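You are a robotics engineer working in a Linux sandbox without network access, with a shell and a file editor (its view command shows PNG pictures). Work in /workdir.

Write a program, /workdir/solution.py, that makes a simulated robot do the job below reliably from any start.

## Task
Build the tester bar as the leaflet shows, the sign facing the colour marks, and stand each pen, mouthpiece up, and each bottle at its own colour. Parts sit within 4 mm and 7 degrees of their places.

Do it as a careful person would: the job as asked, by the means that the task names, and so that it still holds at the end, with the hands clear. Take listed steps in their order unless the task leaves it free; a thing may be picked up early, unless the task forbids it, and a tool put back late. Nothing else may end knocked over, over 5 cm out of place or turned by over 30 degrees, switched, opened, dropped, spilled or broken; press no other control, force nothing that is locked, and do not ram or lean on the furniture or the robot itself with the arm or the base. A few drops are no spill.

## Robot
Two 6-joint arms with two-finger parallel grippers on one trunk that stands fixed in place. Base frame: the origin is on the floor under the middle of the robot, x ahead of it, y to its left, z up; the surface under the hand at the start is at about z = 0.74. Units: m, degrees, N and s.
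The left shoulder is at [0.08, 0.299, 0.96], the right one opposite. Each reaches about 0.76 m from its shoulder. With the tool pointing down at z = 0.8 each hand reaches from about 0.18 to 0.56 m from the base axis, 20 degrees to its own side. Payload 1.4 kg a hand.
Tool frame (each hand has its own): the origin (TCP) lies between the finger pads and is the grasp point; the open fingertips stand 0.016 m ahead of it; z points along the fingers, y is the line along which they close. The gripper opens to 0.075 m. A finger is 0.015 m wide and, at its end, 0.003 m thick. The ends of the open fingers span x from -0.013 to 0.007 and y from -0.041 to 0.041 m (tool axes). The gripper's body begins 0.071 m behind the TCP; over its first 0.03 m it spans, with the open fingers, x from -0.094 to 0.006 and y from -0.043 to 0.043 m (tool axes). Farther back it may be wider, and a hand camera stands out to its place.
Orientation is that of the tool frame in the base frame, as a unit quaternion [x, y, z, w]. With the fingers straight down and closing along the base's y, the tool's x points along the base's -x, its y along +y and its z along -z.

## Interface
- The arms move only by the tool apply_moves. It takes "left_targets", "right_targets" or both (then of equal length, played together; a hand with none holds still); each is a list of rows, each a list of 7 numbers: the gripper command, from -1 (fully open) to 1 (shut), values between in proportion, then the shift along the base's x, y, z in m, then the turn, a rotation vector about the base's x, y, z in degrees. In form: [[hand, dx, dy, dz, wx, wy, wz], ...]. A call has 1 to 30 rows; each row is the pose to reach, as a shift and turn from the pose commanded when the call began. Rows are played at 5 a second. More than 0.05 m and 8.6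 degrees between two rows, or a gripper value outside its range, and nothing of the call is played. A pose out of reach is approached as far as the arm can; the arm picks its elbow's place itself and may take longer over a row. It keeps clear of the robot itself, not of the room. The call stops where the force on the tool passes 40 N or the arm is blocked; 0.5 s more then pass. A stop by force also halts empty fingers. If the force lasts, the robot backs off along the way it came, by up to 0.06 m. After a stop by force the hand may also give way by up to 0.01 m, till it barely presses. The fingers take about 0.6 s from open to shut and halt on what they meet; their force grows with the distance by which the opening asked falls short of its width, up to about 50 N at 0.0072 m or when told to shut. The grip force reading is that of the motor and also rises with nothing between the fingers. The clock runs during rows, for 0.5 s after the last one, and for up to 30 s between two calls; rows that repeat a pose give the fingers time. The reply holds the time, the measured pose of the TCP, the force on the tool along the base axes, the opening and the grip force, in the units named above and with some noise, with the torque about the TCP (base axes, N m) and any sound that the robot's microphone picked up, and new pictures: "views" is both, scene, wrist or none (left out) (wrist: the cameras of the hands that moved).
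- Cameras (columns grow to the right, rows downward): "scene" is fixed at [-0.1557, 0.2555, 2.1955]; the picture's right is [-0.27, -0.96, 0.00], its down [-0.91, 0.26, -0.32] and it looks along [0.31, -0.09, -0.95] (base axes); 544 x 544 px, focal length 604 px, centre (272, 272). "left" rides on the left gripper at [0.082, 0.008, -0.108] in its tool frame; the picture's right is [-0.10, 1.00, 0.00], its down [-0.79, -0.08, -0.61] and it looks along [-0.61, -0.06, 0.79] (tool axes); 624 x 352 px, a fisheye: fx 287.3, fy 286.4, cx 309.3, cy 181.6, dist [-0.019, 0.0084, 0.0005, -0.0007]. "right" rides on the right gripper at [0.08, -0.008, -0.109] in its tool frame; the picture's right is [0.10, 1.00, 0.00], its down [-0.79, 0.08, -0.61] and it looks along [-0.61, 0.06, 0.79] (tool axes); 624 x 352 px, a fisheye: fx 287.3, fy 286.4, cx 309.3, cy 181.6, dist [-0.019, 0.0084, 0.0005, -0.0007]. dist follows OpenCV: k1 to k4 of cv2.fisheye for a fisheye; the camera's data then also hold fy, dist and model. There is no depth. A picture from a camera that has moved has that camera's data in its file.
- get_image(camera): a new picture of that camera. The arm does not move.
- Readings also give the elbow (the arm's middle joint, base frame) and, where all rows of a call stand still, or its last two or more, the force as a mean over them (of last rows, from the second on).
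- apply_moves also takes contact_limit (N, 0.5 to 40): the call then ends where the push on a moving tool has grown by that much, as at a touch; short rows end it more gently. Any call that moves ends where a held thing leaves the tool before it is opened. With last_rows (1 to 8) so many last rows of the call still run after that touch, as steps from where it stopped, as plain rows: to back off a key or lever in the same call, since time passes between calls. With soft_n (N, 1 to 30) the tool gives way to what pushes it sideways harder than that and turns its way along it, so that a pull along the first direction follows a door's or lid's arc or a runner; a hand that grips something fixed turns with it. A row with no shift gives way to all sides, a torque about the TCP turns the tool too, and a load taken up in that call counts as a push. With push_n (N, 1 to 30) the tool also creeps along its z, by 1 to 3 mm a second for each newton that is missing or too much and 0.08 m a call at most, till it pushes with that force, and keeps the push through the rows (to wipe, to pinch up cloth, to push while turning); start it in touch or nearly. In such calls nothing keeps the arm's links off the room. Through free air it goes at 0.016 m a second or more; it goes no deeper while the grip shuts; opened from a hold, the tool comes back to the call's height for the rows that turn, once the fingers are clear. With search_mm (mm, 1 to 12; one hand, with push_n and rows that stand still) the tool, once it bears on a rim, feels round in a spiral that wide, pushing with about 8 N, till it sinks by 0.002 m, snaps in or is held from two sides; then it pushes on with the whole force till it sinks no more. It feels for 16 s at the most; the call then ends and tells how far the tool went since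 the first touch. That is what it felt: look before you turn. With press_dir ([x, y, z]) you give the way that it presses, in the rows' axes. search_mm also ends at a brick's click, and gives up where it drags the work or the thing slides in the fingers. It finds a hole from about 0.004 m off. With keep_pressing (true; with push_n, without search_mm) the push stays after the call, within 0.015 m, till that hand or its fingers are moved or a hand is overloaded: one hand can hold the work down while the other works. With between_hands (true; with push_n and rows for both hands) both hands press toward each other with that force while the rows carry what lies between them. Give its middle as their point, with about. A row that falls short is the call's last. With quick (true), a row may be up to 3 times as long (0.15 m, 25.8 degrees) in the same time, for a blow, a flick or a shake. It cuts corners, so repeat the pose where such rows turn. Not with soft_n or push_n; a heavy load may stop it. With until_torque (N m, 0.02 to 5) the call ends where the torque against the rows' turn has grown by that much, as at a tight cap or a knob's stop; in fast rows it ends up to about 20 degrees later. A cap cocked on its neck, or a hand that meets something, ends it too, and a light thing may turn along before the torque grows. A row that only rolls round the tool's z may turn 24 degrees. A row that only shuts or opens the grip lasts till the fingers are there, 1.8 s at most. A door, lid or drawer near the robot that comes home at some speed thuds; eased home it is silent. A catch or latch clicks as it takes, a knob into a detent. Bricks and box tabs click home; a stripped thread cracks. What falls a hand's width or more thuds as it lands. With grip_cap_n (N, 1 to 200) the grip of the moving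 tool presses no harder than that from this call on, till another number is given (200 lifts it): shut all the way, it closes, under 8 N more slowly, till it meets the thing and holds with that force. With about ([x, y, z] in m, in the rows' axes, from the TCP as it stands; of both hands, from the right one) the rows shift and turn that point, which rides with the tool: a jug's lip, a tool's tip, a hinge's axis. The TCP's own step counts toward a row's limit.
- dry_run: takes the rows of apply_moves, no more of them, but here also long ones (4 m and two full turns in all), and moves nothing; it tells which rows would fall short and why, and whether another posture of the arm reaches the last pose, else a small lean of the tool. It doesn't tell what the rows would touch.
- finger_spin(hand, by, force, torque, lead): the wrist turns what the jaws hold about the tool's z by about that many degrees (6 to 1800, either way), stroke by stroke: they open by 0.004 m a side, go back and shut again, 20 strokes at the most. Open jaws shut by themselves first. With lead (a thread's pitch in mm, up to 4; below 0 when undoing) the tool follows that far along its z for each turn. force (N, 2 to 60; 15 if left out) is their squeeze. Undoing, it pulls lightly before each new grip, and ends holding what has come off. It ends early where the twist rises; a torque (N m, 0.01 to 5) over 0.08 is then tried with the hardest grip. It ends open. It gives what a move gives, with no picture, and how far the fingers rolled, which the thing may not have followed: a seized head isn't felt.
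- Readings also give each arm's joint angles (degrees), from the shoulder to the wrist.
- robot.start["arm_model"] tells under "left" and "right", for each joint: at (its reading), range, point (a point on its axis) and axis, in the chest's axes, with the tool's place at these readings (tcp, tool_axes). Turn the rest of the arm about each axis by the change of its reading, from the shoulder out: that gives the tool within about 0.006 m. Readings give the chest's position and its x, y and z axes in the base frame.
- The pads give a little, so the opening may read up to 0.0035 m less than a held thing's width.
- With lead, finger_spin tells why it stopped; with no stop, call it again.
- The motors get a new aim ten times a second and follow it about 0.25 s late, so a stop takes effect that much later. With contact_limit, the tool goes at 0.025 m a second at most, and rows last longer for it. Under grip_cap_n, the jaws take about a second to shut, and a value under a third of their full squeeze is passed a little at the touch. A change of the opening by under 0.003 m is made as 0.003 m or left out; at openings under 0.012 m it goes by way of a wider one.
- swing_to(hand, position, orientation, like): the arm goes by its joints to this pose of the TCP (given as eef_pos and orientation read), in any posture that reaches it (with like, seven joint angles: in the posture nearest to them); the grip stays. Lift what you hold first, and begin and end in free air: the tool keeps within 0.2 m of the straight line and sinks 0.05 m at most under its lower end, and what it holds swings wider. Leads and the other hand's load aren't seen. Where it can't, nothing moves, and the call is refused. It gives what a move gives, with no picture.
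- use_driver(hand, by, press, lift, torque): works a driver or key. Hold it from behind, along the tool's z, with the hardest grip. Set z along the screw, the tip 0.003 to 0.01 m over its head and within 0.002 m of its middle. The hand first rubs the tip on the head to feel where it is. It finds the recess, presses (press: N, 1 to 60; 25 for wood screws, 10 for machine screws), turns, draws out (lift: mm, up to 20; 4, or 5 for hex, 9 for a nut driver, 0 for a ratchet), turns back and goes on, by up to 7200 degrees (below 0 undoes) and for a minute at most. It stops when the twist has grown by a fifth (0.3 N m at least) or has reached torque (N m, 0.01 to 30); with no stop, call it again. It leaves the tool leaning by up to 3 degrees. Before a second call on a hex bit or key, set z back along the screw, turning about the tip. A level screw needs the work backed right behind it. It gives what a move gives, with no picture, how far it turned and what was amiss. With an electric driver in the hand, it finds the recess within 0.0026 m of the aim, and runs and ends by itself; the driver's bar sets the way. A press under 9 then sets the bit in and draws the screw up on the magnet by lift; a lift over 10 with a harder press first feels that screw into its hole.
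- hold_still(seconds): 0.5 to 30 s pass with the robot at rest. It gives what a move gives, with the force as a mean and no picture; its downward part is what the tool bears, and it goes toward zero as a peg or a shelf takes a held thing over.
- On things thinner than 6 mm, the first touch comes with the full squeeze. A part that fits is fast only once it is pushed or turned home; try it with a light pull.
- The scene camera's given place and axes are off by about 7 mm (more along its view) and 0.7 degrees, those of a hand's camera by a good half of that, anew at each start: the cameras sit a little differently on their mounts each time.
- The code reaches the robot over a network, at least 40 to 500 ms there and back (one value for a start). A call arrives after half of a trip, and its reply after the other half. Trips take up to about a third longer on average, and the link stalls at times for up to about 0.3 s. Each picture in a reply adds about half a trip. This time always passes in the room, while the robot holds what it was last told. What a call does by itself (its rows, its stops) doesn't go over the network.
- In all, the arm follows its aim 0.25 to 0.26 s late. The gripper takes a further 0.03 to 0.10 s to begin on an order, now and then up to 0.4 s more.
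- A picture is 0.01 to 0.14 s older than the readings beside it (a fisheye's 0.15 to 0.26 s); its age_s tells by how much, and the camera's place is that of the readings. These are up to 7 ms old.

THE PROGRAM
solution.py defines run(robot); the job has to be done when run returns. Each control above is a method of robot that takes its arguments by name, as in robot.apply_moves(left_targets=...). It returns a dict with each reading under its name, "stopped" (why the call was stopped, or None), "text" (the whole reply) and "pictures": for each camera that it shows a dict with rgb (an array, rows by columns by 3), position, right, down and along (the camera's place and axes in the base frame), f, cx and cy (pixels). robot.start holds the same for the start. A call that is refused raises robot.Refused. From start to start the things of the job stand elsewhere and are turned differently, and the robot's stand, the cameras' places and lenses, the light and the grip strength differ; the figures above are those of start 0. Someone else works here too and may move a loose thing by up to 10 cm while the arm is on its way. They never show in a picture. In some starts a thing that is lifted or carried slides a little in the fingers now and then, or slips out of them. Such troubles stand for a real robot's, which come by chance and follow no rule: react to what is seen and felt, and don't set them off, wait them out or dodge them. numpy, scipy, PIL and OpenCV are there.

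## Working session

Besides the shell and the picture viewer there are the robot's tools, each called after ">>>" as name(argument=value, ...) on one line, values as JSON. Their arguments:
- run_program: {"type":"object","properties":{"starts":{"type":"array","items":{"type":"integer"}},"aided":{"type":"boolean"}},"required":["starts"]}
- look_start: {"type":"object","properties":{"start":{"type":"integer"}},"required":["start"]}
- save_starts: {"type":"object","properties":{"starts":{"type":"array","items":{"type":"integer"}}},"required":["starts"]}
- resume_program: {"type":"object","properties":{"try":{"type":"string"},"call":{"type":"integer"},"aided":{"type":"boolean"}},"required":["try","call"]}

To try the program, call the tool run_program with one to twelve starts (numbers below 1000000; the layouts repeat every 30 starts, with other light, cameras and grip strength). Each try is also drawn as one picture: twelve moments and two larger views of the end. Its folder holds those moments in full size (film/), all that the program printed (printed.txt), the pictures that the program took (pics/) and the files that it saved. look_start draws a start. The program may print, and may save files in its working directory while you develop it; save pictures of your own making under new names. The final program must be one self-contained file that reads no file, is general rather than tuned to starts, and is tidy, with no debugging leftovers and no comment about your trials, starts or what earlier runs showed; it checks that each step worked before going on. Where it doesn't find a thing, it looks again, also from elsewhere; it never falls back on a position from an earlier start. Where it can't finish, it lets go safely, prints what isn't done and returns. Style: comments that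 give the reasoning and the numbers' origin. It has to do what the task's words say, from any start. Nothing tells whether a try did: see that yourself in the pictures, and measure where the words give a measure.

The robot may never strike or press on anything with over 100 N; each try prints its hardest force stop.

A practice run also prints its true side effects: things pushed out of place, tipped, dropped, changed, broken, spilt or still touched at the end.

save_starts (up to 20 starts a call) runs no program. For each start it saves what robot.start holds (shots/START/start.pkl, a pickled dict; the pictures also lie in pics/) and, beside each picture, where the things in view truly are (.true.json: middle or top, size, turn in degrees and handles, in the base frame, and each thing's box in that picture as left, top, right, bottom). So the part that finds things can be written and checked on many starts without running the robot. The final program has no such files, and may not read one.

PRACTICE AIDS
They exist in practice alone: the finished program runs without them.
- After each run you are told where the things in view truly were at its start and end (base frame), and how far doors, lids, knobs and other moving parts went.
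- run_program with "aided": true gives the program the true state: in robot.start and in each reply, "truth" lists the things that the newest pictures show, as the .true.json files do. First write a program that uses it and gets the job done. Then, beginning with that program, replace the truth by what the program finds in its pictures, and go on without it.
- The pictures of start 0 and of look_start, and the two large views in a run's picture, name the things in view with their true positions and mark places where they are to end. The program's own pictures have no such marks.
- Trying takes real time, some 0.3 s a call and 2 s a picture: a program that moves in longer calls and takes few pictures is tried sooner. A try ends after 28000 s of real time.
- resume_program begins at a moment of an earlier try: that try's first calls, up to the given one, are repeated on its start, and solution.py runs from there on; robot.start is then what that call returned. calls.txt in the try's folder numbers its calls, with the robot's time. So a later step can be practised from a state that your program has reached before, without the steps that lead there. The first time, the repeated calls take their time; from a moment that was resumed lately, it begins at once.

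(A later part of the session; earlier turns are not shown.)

```bash
cd /workdir && grep -n "rattle" -A14 src/45_rig.py
```

```text
239:        for part in bench.family(root)[1:]:  # parts rattle in their holes
240-            bench.loosen(part, spread((0.2, 0.2, 0.05), (0.2, 0.2, 0.05)))
241-        before = bench.snapshot()
242-        share = self.locate(picture, root, *on_table(root, 8, 4))
243-        best, shares = bench.snapshot(), self.shares
244-
245-        def try_at(world, gain):
246-            nonlocal best, share, shares
247-            bench.recall(before)
248-            bench.stand(root, world, 5, 2.5)
249-            better = self.locate(picture, root) > max(share + gain, SHOWN)
250-            if better:
251-                DEBUG("   moved?", label(root), round(share, 2), round(self.shares[None], 2), apart(world, root.parent.world @ best[0][root]))
252-                best, share, shares = bench.snapshot(), self.shares[None], self.shares
253-            bench.recall(best)
```

```bash
cd /workdir && wc -l src/*.py && cat mk.sh && cat build.py
```

```text
     7 src/00_head.py
   192 src/10_geom.py
   184 src/20_shapes.py
   523 src/30_vision.py
   120 src/35_bench.py
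   167 src/40_arm.py
   284 src/45_rig.py
   281 src/50_plan.py
   573 src/60_job.py
  2331 total
#!/bin/bash
# mk.sh MODE FROM TO : mock runs on both CPUs
export OMP_NUM_THREADS=1; cd /workdir
m=$1; shift; if [ $# = 2 ] && [ $2 -gt $1 ]; then L=$(seq $1 $2); else L="$@"; fi
echo $L | tr ' ' '\n' | xargs -P2 -n1 python3 dev/mock.py $m > /tmp/mk.txt 2>&1; sort -n /tmp/mk.txt | cut -c1-330
import glob,sys,re
src=''.join(open(f).read() for f in sorted(glob.glob('/workdir/src/*.py')))
open('/workdir/dev/sol.py','w').write(src)
STUB="import sys; sys.path.insert(0,'/workdir/dev')\nfrom devrun import *\n"
if len(sys.argv)>1:
    if sys.argv[1]=='final':
        out=re.sub(r'(?m)^ *(if gain > 0\.05: )?DEBUG\b.*\n','',src)
        out=re.sub(r'    def report\(self, part\):\n.*\n.*\n\n','',out)
        assert 'DEBUG' not in out and 'true_off' not in out
        compile(out,'solution.py','exec')
    else: out=STUB+'def run(robot): '+(sys.argv[2] if len(sys.argv)>2 else 'whole(robot)')+'\n'
    open('/workdir/solution.py','w').write(out)
```

```bash
cd /workdir && cat src/35_bench.py src/45_rig.py
```

```text
# ---------------------------------------------------------------- the things on the table

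MATCH = 0.45  # a thing's template scores 0.55 or more on the thing, and below 0.4 on the rest of the room
PITCHES = {"base": PITCH, "shelf rest": PITCH, "pen block": 45}  # of the things that repeat themselves along their length
# How parts can stand or lie on the table. A flat sign is too wide for the fingers, so it is not sought.
RESTS = {"bottle": [np.eye(4), shift(z=BOTTLE_RADIUS * MM) @ turn("x", -90)], "pen": [shift(z=PEN_RADIUS * MM) @ turn("x", -90)],
         "shelf": [np.eye(4)], "side panel": [shift(z=3 * MM) @ turn("y", angle) for angle in (-90, 90)], "sign": []}


def is_fallen(thing, world):
    """Whether a thing in that pose on the table is a part that has fallen; only bottles belong there, upright."""
    return thing.name in RESTS and (thing.name != "bottle" or tilt_of(world) > 45)


def on_table(root, mm, degrees):
    """Uncertainty of a thing on the table, and the frame in which it holds. A fallen part may lean on something."""
    if root.fallen:
        return spread(mm, degrees), shift(*root.middle)
    return spread((mm, mm, 0.1), (0.03, 0.03, 0 if root.name == "bottle" else degrees)), root.world


def label(part):
    return f"{part.colour} {part.name}" if part.colour else part.name


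class Bench(Belief):
    """The job's things. Those that stand on the table are roots; the parts hang on their stands."""

    def __init__(self):
        super().__init__()
        # The scene camera's error (7 mm, and 0.7 degrees over 1.4 m) shifts all that it sees alike.
        # So the camera and the things hang on one frame, and a closer look at one corrects them all.
        self.table = self.add(Node("table", None, shift(0.4, 0.1, TABLE_Z)), spread((20, 20, 0.5), (0, 0, 1)))
        self.roots = []
        self.leaflet = self.root("leaflet", leaflet_shape())
        self.base = self.root("base", base_shape())
        # The stands' holes are 12 mm deep or more and leave the parts a play of some 2 degrees.
        stand = self.root("panel block", block_shape(120, 76, 18))
        self.panels = [self.part("side panel", stand, (x, 0, 6), panel_shape(), spread((0.5, 0.5, 0.1), (0.2, 1.2, 0.3)))
                       for x in (-30, 30)]
        stand = self.root("shelf rest", rest_shape())
        self.shelf = self.part("shelf", stand, (0, 0, 14), shelf_shape(), spread((1.5, 1.5, 0.1), (0.03, 0.03, 1)))
        stand = self.root("sign block", block_shape(120, 50, 18))
        self.sign = self.part("sign", stand, (0, 0, 6), sign_shape(), spread((1, 0.5, 0.1), (2, 0.1, 0.3)))
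        stand = self.root("pen block", block_shape(220, 48, 27))
        self.pens = [self.part("pen", stand, (45 * k, 0, 6), pen_shape(), spread((0.5, 0.5, 0.1), (1, 1, 0)))
                     for k in range(-2, 3)]
        self.bottles = [self.root("bottle", bottle_shape(colour)) for colour in COLOURS.values()]
        for bottle, name in zip(self.bottles, COLOURS):
            bottle.colour = name

    def root(self, name, solids):
        node = self.add(Node(name, self.table, solids=solids), np.zeros(6))
        height, most = {"base": (BASE_HEIGHT * MM, 180), "bottle": (0, 0)}.get(name, (0, 48))
        node.rests = [(flat(0, 0, -90, height), most)]  # facing the robot, or turned by up to so many degrees
        node.lost = True
        self.roots.append(node)
        return node

    def part(self, name, stand, place, solids, sigma):
        return self.add(Node(name, stand, shift(*np.array(place) * MM), solids), sigma)

    def lose(self, thing):
        """Note that a thing is not where it was thought to be. If it is a part, it may have fallen."""
        if thing.name in RESTS:
            thing.rests = [(rest, 180 * is_fallen(thing, rest)) for rest in RESTS[thing.name]]
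        if thing not in self.roots:
            self.roots.append(thing)
        thing.parent, thing.lost = self.table, True

    def stand(self, root, world, mm, degrees):
        root.fallen = is_fallen(root, world)
        self.hang(root, self.table, world, np.zeros(6))
        self.loosen(root, *on_table(root, mm, degrees))
        root.lost = False

    def standing(self):
        return [root for root in self.roots if root.parent is self.table and not root.lost]

    def sweep(self, picture, middle, reach):
        """Search a picture for the lost things. Returns those that it places."""
        def best_place(root):
            found, beyond = [(0, None)], (0.12 * (root is self.leaflet), 0)  # it stands behind the things to be reached
            for root.local, most in root.rests:
                found += self.search(picture, root, np.add(middle, beyond), reach, np.arange(-most, most + 1, 12))
            return max(found, key=first)

        def place(root):
            score, world = best_place(root)
            DEBUG(root.colour or root.name, round(float(score), 2), end='; ')
            if score > (0 if root is self.leaflet else MATCH):  # that only counts as an obstacle, so its best match will do
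                self.stand(root, world, 5, 2.5)

        # Large things go first, as they hide false matches. One bottle may pass for another, so the surest come next
        # and the brown one last: its dull pattern suits them all.
        lost = [root for root in self.roots if root.lost]
        for root in lost:
            if root not in self.bottles:
                place(root)
        for bottle in sorted((root for root in lost if root in self.bottles),
                             key=lambda root: 1 if root.colour == "brown" else -best_place(root)[0]):
            place(bottle)
        return [root for root in lost if not root.lost and root is not self.leaflet]

    def measure_table(self, picture):
        """Take the table's extent as the hull of the things on it and of the even colour round them."""
        feet = np.vstack([apply(root.world, root.corners) for root in self.standing()])
        grid = np.stack(np.meshgrid(np.arange(0.1, 0.62, 0.01), np.arange(-0.6, 0.8, 0.01), [TABLE_Z]), -1)[:, :, 0]
        self.edges = ConvexHull(feet[:, :2]).equations
        among, seen = self.over_table(grid[..., :2]) > 0, tones(sample(picture.smooth, picture.pixels(grid)))
        alike = (np.abs(seen - np.median(seen[among], 0)) < (0.4, 0.07, 0.07)).all(-1)
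        _, patches = cv2.connectedComponents(cv2.morphologyEx(alike.astype(np.uint8), cv2.MORPH_OPEN, np.ones((3, 3))))
        top = np.isin(patches, patches[among]) & (patches > 0)
        self.edges = ConvexHull(np.vstack([feet, grid[top]])[:, :2]).equations

    def over_table(self, points):
        """How far points lie inside the table's edge."""
        return -(points @ self.edges[:, :2].T + self.edges[:, 2]).max(-1)


# ---------------------------------------------------------------- the robot as a whole

# The plate under the shoulders and the mast, as dry_run tells them; the robot stops its arms some 15 mm short of them.
# The boxes are larger than the real things, so they get the colour that stands for any unknown background.
BODY = [box((-400, 160), span(0, 400), (600, 860), TABLE), box((-400, -35), span(0, 60), (600, 1800), TABLE)]
ROOMY = 25 * MM  # clearance on the way: twice what the arm strays from its line
SURE = 0.72  # with so many of its edges shown, a thing is not sought elsewhere


class Rig:
    """Both arms, their cameras and what they have seen."""

    def __init__(self, robot):
        self.robot, self.bench = robot, Bench()
        self.arms = [Arm(self, side) for side in SIDES]
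        self.hands = [self.bench.add(Node("plate", None, shift(0.015, 0, 0.01), BODY[:1]))]  # ahead by the scene camera's error
        self.hands += [body for arm in self.arms for body in self.bench.family(arm.palm) + arm.links]
        table = self.bench.table
        self.overhead = Node("camera", table, inverse(table.world) @ camera_pose(robot.start["pictures"]["scene"]))

    def call(self, name, **arguments):
        try:
            reply = getattr(self.robot, name)(**arguments)
        except self.robot.Refused as refusal:
            raise Trouble(f"the robot refused a move: {refusal}") from refusal
        for arm in self.arms:
            arm.read(reply)
        return reply

    def other(self, arm):
        return self.arms[1 - self.arms.index(arm)]

    # ------------------------------------------------------------ room to move

    def obstacles(self, ignore=()):
        """The things on the table, each as its middle, its radius, its inverse pose and its hull."""
        return [(body.middle, body.radius, inverse(body.world), body.hull)
                for body in self.bench.bodies() if self.bench.table in body.lineage() and body not in ignore]

    def clearance(self, arm, q, opening, obstacles, load=None, floor=TABLE_Z, body=11 * MM):
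        """Distance, up to 60 mm, of an arm in a posture from the obstacles, the table and, less a margin, the robot's body.

        The hand may come 15 mm nearer to its own upper arm, as that distance is known better."""
        points, radii = arm.spheres(q, opening, load)
        as_read = apply(forward(arm.side, q - arm.joints.offsets) @ inverse(forward(arm.side, q)), points[ELBOW:])
        least = min([0.06, (points[:, 2] - radii).min() - floor,
                     (cdist(points[:ELBOW], points[WRIST:]) - radii[:ELBOW, None] - radii[WRIST:]).min() + 15 * MM]
                    + [(solid.distance(as_read) - radii[ELBOW:]).min() - body for solid in BODY])
        for centre, radius, view, hull in obstacles:
            near = np.sum((points - centre) ** 2, 1) < (radius + least + radii) ** 2
            if near.any():
                least = min(least, (hull.distance(apply(view, points[near])) - radii[near]).min())
        return least

    def gap(self, arm, q, other_q):
        """Distance between one arm in a posture and the other arm in its own, less what the robot itself keeps."""
        (a, ra), (b, rb) = (one.spheres(posture, one.grip, one.load) for one, posture in ((arm, q), (self.other(arm), other_q)))
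        some_a, some_b = ((r > 0) | (np.arange(len(r)) % 8 == 0) for r in (ra, rb))
        return (cdist(a[some_a], b[some_b]) - ra[some_a, None] - rb[some_b]).min() - 32 * MM

    def route(self, arm, goal, detours=0):
        """The first of ever higher ways to a posture, or of so many random detours, that is roomy, else the roomiest.

        Returns the room that it has to spare, and its postures."""
        def climb(q, height, radius):
            """Postures straight up and in. The last is held for a moment, as the trailing arm would cut the corner."""
            T = forward(arm.side, q)
            out = np.r_[T[:2, 3] - shoulder(arm.side)[:2], 0]
            move = [0, 0, max(height - T[2, 3], 0)] - out * max(1 - radius / np.linalg.norm(out), 0)
            poses = np.array([shift(*part * move) @ T for part in (0.25, 0.5, 0.75, 1, 1, 1)])
            return list(np.clip(arm.solve(poses), JOINT_MIN + 4, JOINT_MAX - 4))

        def room(q):
            """The robot watches over its body itself, so that needs less; it is not to outweigh the things."""
            return np.array([self.clearance(arm, q, arm.grip, obstacles, arm.load, body=-3 * MM), self.gap(arm, q, other)])

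        def spare(way, to_beat):
            least = 1.0
            for a, b in zip([start, *way], way):
                for q in np.linspace(a, b, int(np.ceil(np.abs((b - a) * [1, 1, 1, 0.6, 0.6, 0.3]).sum() / 3.5)) + 1)[1:]:
                    # Near its ends a way cannot have much more room than the ends have.
                    here = forward(arm.side, q)[:3, 3]
                    need = np.min([0.8 * end - 2 * MM + 0.15 * np.linalg.norm(here - at) for at, end in ends], 0)
                    least = min(least, *room(q) - np.minimum(need, ROOMY))
                    if least < to_beat:
                        return least
            return least

        start, obstacles, other = arm.joints.angles, self.obstacles(), self.other(arm).joints.angles
        ends = [(forward(arm.side, q)[:3, 3], room(q)) for q in (start, goal)]
        best = spare([goal], -1), [goal]
        vias, via_spare = np.linspace(start, goal, 4)[1:3], best[0]
        for lift in (0.88, 0.6), (0.93, 0.55), (0.98, 0.5), (0.98, 0.4), (1.03, 0.42), (1.08, 0.35), (1.05, 0.27):
            if best[0] < 0:
                way = [*climb(start, *lift), *climb(goal, *lift)[::-1], goal]
                best = max(best, (spare(way, best[0]), way), key=first)
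        for _ in range(detours):
            if best[0] < 0:
                noise = self.bench.random.normal(0, 9, 6) + self.bench.random.normal(0, 6, (2, 6))
                way = [*np.repeat(np.clip(vias + noise, JOINT_MIN + 4, JOINT_MAX - 4), 3, 0), goal]
                via_spare, vias = max((via_spare, vias), (spare(way, via_spare), np.array(way[:6:3])), key=first)
                best = max(best, (via_spare, [*np.repeat(vias, 3, 0), goal]), key=first)
        return best

    def travel(self, arm, goal):
        """Go to a posture on a clear way; the other arm makes room if it has to."""
        spare, way = self.route(arm, goal)
        other = self.other(arm)
        if spare < 0 or self.gap(arm, goal, other.joints.angles) < 2 * ROOMY:
            self.park(other)
            spare, way = self.route(arm, goal, 200)
        if spare < -0.5 * ROOMY:
            raise Trouble(f"the {arm.side} arm finds no clear way")
        arm.follow(way)
        miss = apart(arm.tool, forward(arm.side, goal))[0]
        DEBUG(f"   way {spare / MM:.0f} miss {miss / MM:.0f}", end="")
        if miss > 0.02:  # twice what sag and friction account for
            arm.relax()
            arm.line(shift(z=0.03) @ arm.tool)
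            raise Trouble(f"something holds the {arm.side} hand back")

    def park(self, arm, outward=15):
        """Draw an arm in, above all things, and turn it outward."""
        yaw = SIDES[arm.side] * outward
        goal = arm.solve(hand(apply(flat(*shoulder(arm.side)[:2], yaw), (0.24, 0, 1.02)), yaw, 10))
        if np.abs(goal - arm.joints.angles).max() > 5:
            arm.follow(self.route(arm, goal, 200)[1])

    def in_sight(self, eye, target, middles, radii):
        """Whether the line from a camera to a point passes some spheres by, but for its last 4 cm."""
        line = target - eye
        along = np.clip((middles - eye) @ unit(line), 0, np.linalg.norm(line) - 0.04)
        return (np.linalg.norm(middles - eye - np.outer(along, unit(line)), axis=1) - radii).min() > 6 * MM

    def viewpoints(self, arm, target, distance, toward, busy=()):
        """Postures from which the hand's camera sees a point, best first.

        Best is at that distance, along one of those headings and 45 degrees down. The other arm may be in any
        busy posture. The lens is so wide that the hand may point past the target, which often makes room."""
        ranges = np.array([(-100, 100), (15, 65), (-60, 60), (-42, 42), (13, 25), (0.9, 2.4)])
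        yaw, down, roll, skew, gaze, far = self.bench.random.uniform(*ranges.T, (5000, 6)).T
        yaw += heading(arm.side, target)
        sight = Rotation.from_euler("ZYX", np.c_[yaw, down, roll], degrees=True)
        poses = np.tile(np.eye(4), (len(yaw), 1, 1))
        # The line of sight leans from the tool's z toward the fingers by gaze, so that it passes beyond their tips.
        poses[:, :3, :3] = (sight * Rotation.from_euler("ZY", np.c_[skew, gaze - 90], degrees=True)).as_matrix() @ DOWN[:3, :3]
        eyes = target - sight.apply((distance, 0, 0)) * far[:, None]
        poses[:, :3, 3] = eyes - poses[:, :3, :3] @ arm.camera.local[:3, 3]
        postures, aside = arm.solve(poses), np.abs(wrap(yaw[:, None] - np.ravel(toward))).min(1)
        costs = (strain(postures) + 2.5 * far + (aside / 35) ** 2 + ((down - 45) / 25) ** 2
                 + (skew / 35) ** 2 + ((gaze - 22) / 12) ** 2)
        obstacles, other = self.obstacles(), self.other(arm)
        things = [body for body in self.bench.bodies() if self.bench.table in body.lineage()]
        screens = [other.spheres(posture, other.width) for posture in busy[1:3]]
        order = np.argsort(costs)[:np.isfinite(costs).sum()]
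        for q, eye in zip(postures[order], eyes[order]):
            if (all(self.in_sight(eye, target, *screen) for screen in screens)
                    and self.clearance(arm, q, arm.grip, obstacles, arm.load) > 1.5 * ROOMY
                    and all(self.gap(arm, q, posture) > ROOMY for posture in busy)
                    and cast(things, eye, unit(target - eye)[None])[0][0] > np.linalg.norm(target - eye) - 0.025
                    and self.in_sight(eye, target, *[a[:WRIST] for a in arm.spheres(q, 0)])):
                yield q

    def face(self, arm, target, distance, toward):
        """Bring a hand's camera to one of the best viewpoints. Returns whether that worked."""
        for q in itertools.islice(self.viewpoints(arm, target, distance, toward), 4):
            with contextlib.suppress(Trouble):
                self.travel(arm, q)
                return True
        return False

    # ------------------------------------------------------------ seeing

    def picture(self, arm=None):
        """A new picture of a hand's camera or, with no arm, of the scene camera."""
        name = arm.side if arm else "scene"
        picture = Picture(self.robot.get_image(camera=name)["pictures"][name], arm.camera if arm else self.overhead)
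        if arm and not arm.calibrated and not arm.held:
            self.calibrate(arm, picture)
        return picture

    def locate(self, picture, root, slack=None, frame=None, gain=0.04):
        """Fit a thing, with all that hangs on it, to a picture. Returns the share of its edges that it shows.

        It is tried where it is believed to be, and moved within some slack if that gains enough edges."""
        bench = self.bench
        family = bench.family(root)
        best = bench.fit(picture, family)
        if best[0][None] < 0.94 - gain:
            tight = bench.covariance.copy()
            if slack is not None:
                bench.loosen(root, slack, frame)
            step = bench.align(picture, root, self.hands)
            moved = best if step is None else bench.fit(picture, family, step)
            if gain > 0.05: DEBUG('   jump?', label(root), round(best[0][None], 2), round(moved[0][None], 2), ((moved[1] - best[1])[root.slots] / spread(1, 1)).round().astype(int))
            best = moved if moved[0][None] > best[0][None] + gain else best
            bench.covariance = tight
        self.shares = best[0]
        if self.shares[None] >= SHOWN:
            bench.accept(*best[1:])
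        return self.shares[None]

    def borne_out(self, picture, thing):
        """Whether a picture's colours speak against a thing's being 8 mm off. Over an empty place the votes are near 0."""
        moves = [shift(*8 * MM * np.array(way) @ thing.world[:3, :3]) for way in ((1, 0, 0), (-1, 0, 0), (0, 1, 0), (0, -1, 0))]
        return np.mean([self.bench.vote(picture, thing, move, self.hands) for move in moves]) < -0.28

    def calibrate(self, arm, picture):
        """Tell how a camera sits from the fingers in its picture, if both can be made out there.

        A fit can lock on to one finger alone, so it is begun from all over the camera's range of error."""
        bench, fits = self.bench, []
        for offset in itertools.product((-4, 0, 4), (-4, 0, 4), (-10, -5, 0, 5, 10)):
            step = np.zeros(len(bench.covariance))
            step[arm.camera.slots[:3]] = np.array(offset) * MM
            fits.append(bench.fit(picture, list(arm.fingers.values()), step))
        shares, *best = max(fits, key=lambda fit: fit[0][None])
        arm.calibrated = all(shares[finger] >= 0.65 for finger in arm.fingers.values())
        DEBUG("calibrate", arm.side, [round(shares[finger], 2) for finger in arm.fingers.values()], (best[0][arm.camera.slots] / spread(1, 1)).round(1))
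        if arm.calibrated:
            bench.accept(*best)

    def in_view(self, picture, root):
        """Whether a picture should show enough of a thing's edges to place it by."""
        return len(Edges(picture, self.bench.bodies(), self.bench.family(root)).owner) >= 30

    def edge_on(self, picture, part):
        """Whether a picture shows a plate within 20 degrees of edge-on, which tells little of where it is."""
        size = np.ptp(part.corners, axis=0)
        toward = unit(apply(inverse(part.world), picture.camera.world[:3, 3]) - part.centre)
        return size.min() < 8 * MM and abs(toward[size.argmin()]) < 0.35

    def find(self, picture, root):
        """Place a thing that stands on the table, even if someone has moved it. Returns whether that worked."""
        bench = self.bench
        bench.loosen(root, *on_table(root, 0.5, 0.2))
        for part in bench.family(root)[1:]:  # parts rattle in their holes
            bench.loosen(part, spread((0.2, 0.2, 0.05), (0.2, 0.2, 0.05)))
        before = bench.snapshot()
        share = self.locate(picture, root, *on_table(root, 8, 4))
        best, shares = bench.snapshot(), self.shares

        def try_at(world, gain):
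            nonlocal best, share, shares
            bench.recall(before)
            bench.stand(root, world, 5, 2.5)
            better = self.locate(picture, root) > max(share + gain, SHOWN)
            if better:
                DEBUG("   moved?", label(root), round(share, 2), round(self.shares[None], 2), apart(world, root.parent.world @ best[0][root]))
                best, share, shares = bench.snapshot(), self.shares[None], self.shares
            bench.recall(best)
            return better

        if share < SURE:
            yaws = [0] if root.name == "bottle" and not root.fallen else np.arange(-48, 49, 12)
            for score, world in bench.search(picture, root, root.middle[:2], (0.115, 0.115), yaws, 2):
                if score > MATCH:
                    try_at(world, 0.08)
        # A row of holes or pens shows most of its edges even when it is taken to lie some places off.
        for move in [shift(k * PITCHES[root.name] * MM) for k in (-1, 1) if root.name in PITCHES]:
            while bench.vote(picture, root, move, self.hands) > 0.25 and try_at(root.world @ move, -0.1):
                pass
        self.shares = shares
        # A lone part's few edges may fit by chance.
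        if share >= SHOWN and root.name in RESTS and not self.borne_out(picture, root):
            bench.recall(before)
            return False
        return share >= SHOWN

    def look_at(self, root, arm, picture=None, aside=0):
        """Place a thing with a hand's camera: from where it is and, failing that, from elsewhere."""
        if picture and self.find(picture, root):
            return picture
        family = self.bench.family(root)
        target = np.mean([body.middle for body in family], 0)
        for turn_ in (0, 40, -40):
            if self.face(arm, target, 0.27, heading(arm.side, target) + aside + turn_):
                picture = self.picture(arm)
                if self.find(picture, root):
                    return picture
        self.bench.lose(root)
        raise Trouble(f"the {label(root)} is not where it was")
```

```bash
cd /workdir && sed -n 1,300p src/60_job.py
```

```text
# ---------------------------------------------------------------- the job

GRIPPED = spread((1, 0.4, 1), (0.4, 0.7, 0.4))  # in the tool's frame: the pads fix all but their own plane
SLIDING = spread((5, 0.3, 5), (0.5, 7, 0.5))
ASTRAY = spread((4, 4, 6), (4, 4, 2))  # of a part that has missed its seat
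CLEAR_GAIN = 0.13  # a wrong pose can win some edges by chance, but hardly so large a share
WHOLE_TABLE = (0.47, 0.13), (0.32, 0.65)  # the middle and the reach of a search, wider than the hands reach
OVERVIEWS = [("right", 10), ("right", 45), ("left", 25), ("left", -20)]  # headings that together cover the table


class Seating:
    """Lowers a held part to a place in a thing's frame, through the gates on the way.

    The joints stick and jump by about a millimetre, and the chamfers catch 1.4 mm. So at each gate the
    part is aimed by picture and touched down, and lifted and aimed again if it does not enter."""

    def __init__(self, job, arm, root, place):
        self.job, self.arm, self.root, self.place = job, arm, root, place
        self.part, self.kind, self.watcher = arm.held, kind_of(arm.held), None

    @property
    def ends(self):
        """The points that have to enter, in the tool's frame."""
        return apply(self.part.local, self.kind.ends)

    def sway(self, height):
        """How far the parts that guide this one at a height have moved sideways from their own seats."""
        bench, seat = self.job.bench, self.job.seat
        if self.part in (bench.shelf, bench.sign):
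            guides = [(panel, (0, 0, PANEL_BODY * MM)) for panel in bench.panels]
        elif self.part in bench.pens and height > 0.03:
            guides = [(bench.shelf, (self.place[0, 3], 0, 0))]
        else:
            return np.zeros(3)
        shifts = [apply(guide.world, point) - apply(bench.base.world @ seat(guide), point) for guide, point in guides]
        return np.clip(np.mean(shifts, 0), -2 * MM, 2 * MM) * (1, 1, 0)

    def goal(self, height=0.0):
        return shift(*self.sway(height) + (0, 0, height)) @ self.root.world @ self.place

    def tool(self, height):
        return self.goal(height) @ inverse(self.part.local)

    def misses(self, height=0.0):
        return apply(self.part.world, self.kind.ends) - apply(self.goal(height), self.kind.ends)

    def through(self, gate):
        return self.misses(gate)[:, 2].max() < -2.8 * MM  # deeper than a chamfer

    def observe(self, watched=True):
        """Place the thing that is to take the part, and then the part in the fingers, anew."""
        job, arm, root = self.job, self.arm, self.root
        pictures = [job.picture(eye) for eye in (watched and self.watcher, arm) if eye]
        DEBUG(job.note(self, pictures), end='')
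        if root is not job.bench.table and not any([job.find(picture, root) for picture in pictures]):
            job.bench.lose(root)
            raise Trouble(f"the {root.name} is not where it was")
        DEBUG('' if root is job.bench.table else f" base {job.shares[None]:.2f}", end='')
        job.bench.loosen(self.part, 0.2 * GRIPPED, arm.tool)
        pictures = [picture for picture in pictures[:-1] if job.in_view(picture, self.part)] + pictures[-1:]
        before, fits = job.bench.snapshot(), []
        for slack in (SLIDING, 2.5 * SLIDING):
            job.bench.recall(before)
            shares = np.nan_to_num([job.locate(picture, self.part, None if job.edge_on(picture, self.part) else slack,
                                               arm.tool, CLEAR_GAIN) for picture in pictures])
            fits.append((shares, job.bench.snapshot()))
            DEBUG('', np.round(shares, 2), end='')
            if shares[0] >= SHOWN:
                break
        shares, best = max(fits, key=lambda fit: fit[0].sum())  # a true slide suits both pictures
        job.bench.recall(best)
        DEBUG('', job.report(self.part))
        if max(shares) < SHOWN:
            raise Trouble(f"the {label(self.part)} cannot be made out in the fingers")

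    def enter(self, gate):
        """Bring the part through one gate."""
        arm = self.arm
        for attempt in range(12):
            # From the third try on the aim spirals outward, in case the pictures mislead by a little.
            aside = 0.3 * MM * max(attempt - 1, 0) * np.array([np.cos(2.4 * attempt), np.sin(2.4 * attempt), 0])
            for look in range(3):
                arm.settle(shift(*aside) @ self.tool(gate + 3.5 * MM), self.ends, MM)
                self.observe(look == 0)
                if np.linalg.norm((self.misses(gate) - aside)[:, :2], axis=1).max() < 1.2 * MM:
                    break
            if np.linalg.norm(self.misses(gate), axis=1).max() > 0.014:
                raise Trouble(f"the {label(self.part)} or the {self.root.name} has moved")
            arm.creep(self.ends, apply(self.goal(gate - 4 * MM), self.kind.ends) + aside)
            DEBUG("  creep", round(gate / MM), (self.misses(gate) / MM).round(1).tolist())
            if not self.through(gate) and np.linalg.norm(self.misses(gate)[:, :2], axis=1).max() < 4 * MM:
                # 2 N work a part off a chamfer, and are too little to push the base away.
                arm.press(shift(z=-3 * MM - self.misses(gate)[:, 2].max()) @ arm.tool, self.ends.mean(0), 2, 1)
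                DEBUG("  press", round(gate / MM), (self.misses(gate) / MM).round(1).tolist())
            if self.through(gate):
                return
            arm.relax()
            arm.line(shift(z=4 * MM) @ arm.tool)
        raise Trouble(f"the {label(self.part)} does not go in")

    def lower(self, gates):
        """Bring the part home, and make sure of it, as only then it stays standing when the fingers open."""
        for gate in gates:
            if not self.through(gate):
                self.enter(gate)
        if not len(gates):
            self.arm.settle(self.tool(3 * MM), self.ends)
        for force in (1, 2.5, 4):
            if self.misses()[:, 2].max() > 1.2 * MM:
                self.arm.press(self.tool(-0.5 * MM), self.ends.mean(0), force)
                DEBUG("  push", (self.misses() / MM).round(1).tolist())
        self.arm.relax()
        if len(gates):
            self.observe()
            if self.misses()[:, 2].max() > 3.5 * MM:
                raise Trouble(f"the {label(self.part)} does not go home")


class Job(Planner):
    """The steps of the job, each checked by a picture."""

    def __init__(self, robot):
        super().__init__(robot)
        bench = self.bench
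        self.parts = [*bench.panels, bench.shelf, bench.sign, *bench.pens, *reversed(bench.bottles)]  # in the leaflet's order
        self.done, self.inspected = set(), False
        self.arranged = None  # where the base lay when all parts were found to be in reach
        self.slides = 0
        self.source = None  # what the part that was taken last stood on, and where
        self.tints = {}

    # ------------------------------------------------------------ finding everything

    def survey(self):
        """Find the things from above, and confirm them with the hands' cameras."""
        bench = self.bench
        for arm in self.arms:
            self.calibrate(arm, Picture(self.robot.start["pictures"][arm.side], arm.camera))
            self.park(arm, 88)
        scene = self.picture()
        doubtful = bench.sweep(scene, *WHOLE_TABLE)
        bench.measure_table(scene)
        for side, yaw in OVERVIEWS:
            if doubtful:
                picture, seen = self.overview(side, yaw, doubtful)
                doubtful = [root for root in doubtful if root not in seen]
                if side == "right":  # the two cameras' casts differ
                    self.note_tints(picture, [part for part in bench.pens + bench.bottles if self.root_of(part) in seen])
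                DEBUG("unseen", [label(root) for root in doubtful])
        self.confirm(doubtful)

    def read_colours(self):
        """Name the pens and the bottles; the right camera looks closer at those that it has hardly seen."""
        for group in (self.bench.pens, self.bench.bottles):
            for part in group:
                for aside in (0, 35, -35):
                    if self.tints.get(part, [0])[0] < 40:
                        self.note_tints(self.look_at(self.root_of(part), self.arms[1], aside=aside), [part])
                if not self.tints[part][0]:
                    raise Trouble(f"a {part.name}'s colour cannot be seen")
        for group in (self.bench.pens, self.bench.bottles):
            for part, name in zip(group, name_colours(np.array([self.tints[part][1] for part in group]))):
                part.paint(name)
            DEBUG([(part.colour, round(self.tints[part][0])) for part in group])

    def overview(self, side, yaw, roots):
        """Look over the table along a heading. Returns the picture and those of the things that it confirms."""
        arm = self.arms[list(SIDES).index(side)]
        self.travel(arm, arm.solve(hand(apply(flat(*shoulder(side)[:2], yaw), (0.23, 0, 1.04)), yaw, 8)))
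        picture = self.picture(arm)
        return picture, [root for root in roots if self.in_view(picture, root) and self.find(picture, root)
                         and self.shares[None] >= SURE]

    def confirm(self, roots):
        """Look at some things from near by. Those that are not there count as lost."""
        for root in roots:
            arm = min(self.arms, key=lambda arm: np.linalg.norm(root.world[:3, 3] - shoulder(arm.side)) + bool(arm.held))
            with contextlib.suppress(Trouble):
                self.look_at(root, arm)

    def hunt(self):
        """Search for the lost things: from above, then with the hands' cameras."""
        bench = self.bench
        for side, yaw in [("scene", 0), *OVERVIEWS, *[(side, yaw - 18) for side, yaw in OVERVIEWS]]:
            if not any(root.lost for root in bench.roots):
                break
            if side == "scene":
                for arm in self.arms:
                    self.park(arm, 88)
                picture, area = self.picture(), WHOLE_TABLE
                for root in bench.standing():  # the closer looks have since corrected the things, but not this camera
                    self.locate(picture, root)
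            else:
                picture, _ = self.overview(side, yaw, bench.standing()[1:])
                area = apply(flat(*shoulder(side)[:2], yaw), (0.36, 0, 0))[:2], (0.24, 0.24)
            self.confirm(bench.sweep(picture, *area))
        if any(root.lost for root in bench.roots):
            raise Trouble("not found: " + ", ".join(label(root) for root in bench.roots if root.lost))

    def note_tints(self, picture, parts):
        """Keep each part's tint from the picture that shows the most of it."""
        for part in parts:
            new = tint(picture, self.bench.bodies(), part)
            self.tints[part] = max(self.tints.get(part, new), new, key=first)

    def root_of(self, part):
        return part if part.parent is self.bench.table else part.parent

    def approach(self, arm, thing, poses):
        """Take the hand through poses in a thing's frame. It looks from each, as someone may move the thing."""
        root, planned = self.root_of(thing), thing.world
        self.travel(arm, arm.solve(planned @ poses[0]))
        for k, T in enumerate(poses):
            if k:
                arm.settle(thing.world @ T, tolerance=3 * MM)
            found = self.find(self.picture(arm), root)
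            DEBUG("approach", found, round(self.shares[None], 2), apart(planned, thing.world))
            if not found or np.any(np.greater(apart(planned, thing.world), (0.02, 10))):
                arm.line(shift(z=0.03) @ arm.tool @ inverse(T) @ poses[0])
                self.look_at(root, arm, self.picture(arm))
                raise Trouble(f"the {label(root)} has moved")

    # ------------------------------------------------------------ the base

    def arrange(self, parts):
        """Slide the base to where the hands can reach all its holes."""
        base = self.bench.base
        self.slides += 1
        # Three strokes take it anywhere. After twice as many, or with parts on it, any place in reach will do.
        if (self.done or self.slides > 6) and self.rehearse(parts, base.world) < np.inf:
            self.arranged = base.world
            return
        way, blocking = self.plan_slide(parts)
        DEBUG("slide", len(way), way[-1][:2, 3].round(3), round(yaw_of(way[-1])), len(blocking))
        for bottle in blocking:
            self.set_aside(bottle, way)
        if len(way) > 1:
            self.stroke(way)
        if np.all(np.less(apart(base.world, way[-1]), (0.03, 12))) and self.rehearse(parts, base.world) < np.inf:
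            self.arranged = base.world

    def stroke(self, way):
        """Drag the base along its way, as far as one grip takes it."""
        base = self.bench.base
        arm, (opening, width), grip, poses = self.plan_stroke(way)
        arm.set_grip(opening)
        self.approach(arm, base, [shift(z=0.045) @ grip, shift(z=0.012) @ grip])
        held = None
        try:
            arm.settle(base.world @ grip, tolerance=MM)
            DEBUG("base depth", arm.tool[2, 3] - (base.world @ grip)[2, 3])
            if arm.tool[2, 3] - (base.world @ grip)[2, 3] > 3.5 * MM:
                raise Trouble("the fingers missed the base's holes")
            arm.set_grip(width - 8 * MM)  # gives the full squeeze, yet fingers that have missed reach no other hole
            DEBUG("base width", arm.width, width)
            if abs(arm.width - width) > 4 * MM:
                raise Trouble("the fingers missed the base's holes")
            held = inverse(base.world) @ arm.tool
            arm.follow(arm.solve(poses[1:] @ held), 0.35)
        finally:
            arm.relax()
            if held is not None:
                lies = arm.tool @ inverse(held)
                self.bench.stand(base, flat(*lies[:2, 3], yaw_of(lies), base.world[2, 3]), 5, 3)
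            arm.set_grip(opening)
            arm.line(shift(z=0.06) @ arm.tool)
        self.look_at(base, arm, self.picture(arm))

    def free_spots(self, thing, way, near):
        """Spots on the table for a thing, off the base's way: those with the most room first, and then the nearest."""
        spots = np.array(list(itertools.product(np.arange(0.28, 0.5, 0.02), np.arange(-0.45, 0.55, 0.02))))
        others = np.vstack([self.outline(root) for root in self.bench.standing() if root is not thing])
        room = np.minimum.reduce([cdist(spots, others).min(1), self.base_gaps(way, spots).min(0), self.bench.over_table(spots)])
        merit = np.minimum(room, 0.09) - 0.1 * np.linalg.norm(spots - near, axis=1)
        return [spots[k] for k in np.argsort(-merit)[:90:3] if room[k] > 0.04]

    def cost_from(self, part, place, seat):
        """What bringing a part to its seat would cost if it had been put at a place on the table."""
        kept = part.parent, part.local, part.fallen, [arm.held for arm in self.arms]
        part.parent, part.local = self.bench.table, inverse(self.bench.table.world) @ place
        part.fallen = is_fallen(part, place)
        for arm in self.arms:
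            arm.held = None
        cost = self.choose(part, seat).cost
        part.parent, part.local, part.fallen, (self.arms[0].held, self.arms[1].held) = kept
        return cost

    def set_aside(self, part, way):
        """Put a bottle or a fallen part on a free spot, off the base's way, from which it can be brought to its seat."""
        table, seat, options = self.bench.table, way[-1] @ self.seat(part), []
        side = "left" if part.name in ("side panel", "shelf") or seat[1, 3] > 0.2 else "right"
        others = np.vstack([self.outline(root) for root in self.bench.standing() if root is not part])
        rests, turns = (RESTS[part.name], (-90, 90, 45, 135, -45, -135)) if part.fallen else ([np.eye(4)], [-90])
        for spot, rest, yaw in itertools.product(self.free_spots(part, way, (0.36, 0.2 * SIDES[side])), rests, turns):
            place = flat(*spot, heading(side, spot) + yaw, table.world[2, 3]) @ shift(*-apply(rest, part.centre)[:2]) @ rest
            plan = self.choose(part, place) if cdist(apply(place, part.skin)[:, :2], others).min() > 0.015 else NO_PLAN
            if plan.arm:
                options.append((plan.cost + min(self.cost_from(part, place, seat), 50), plan, place))
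```

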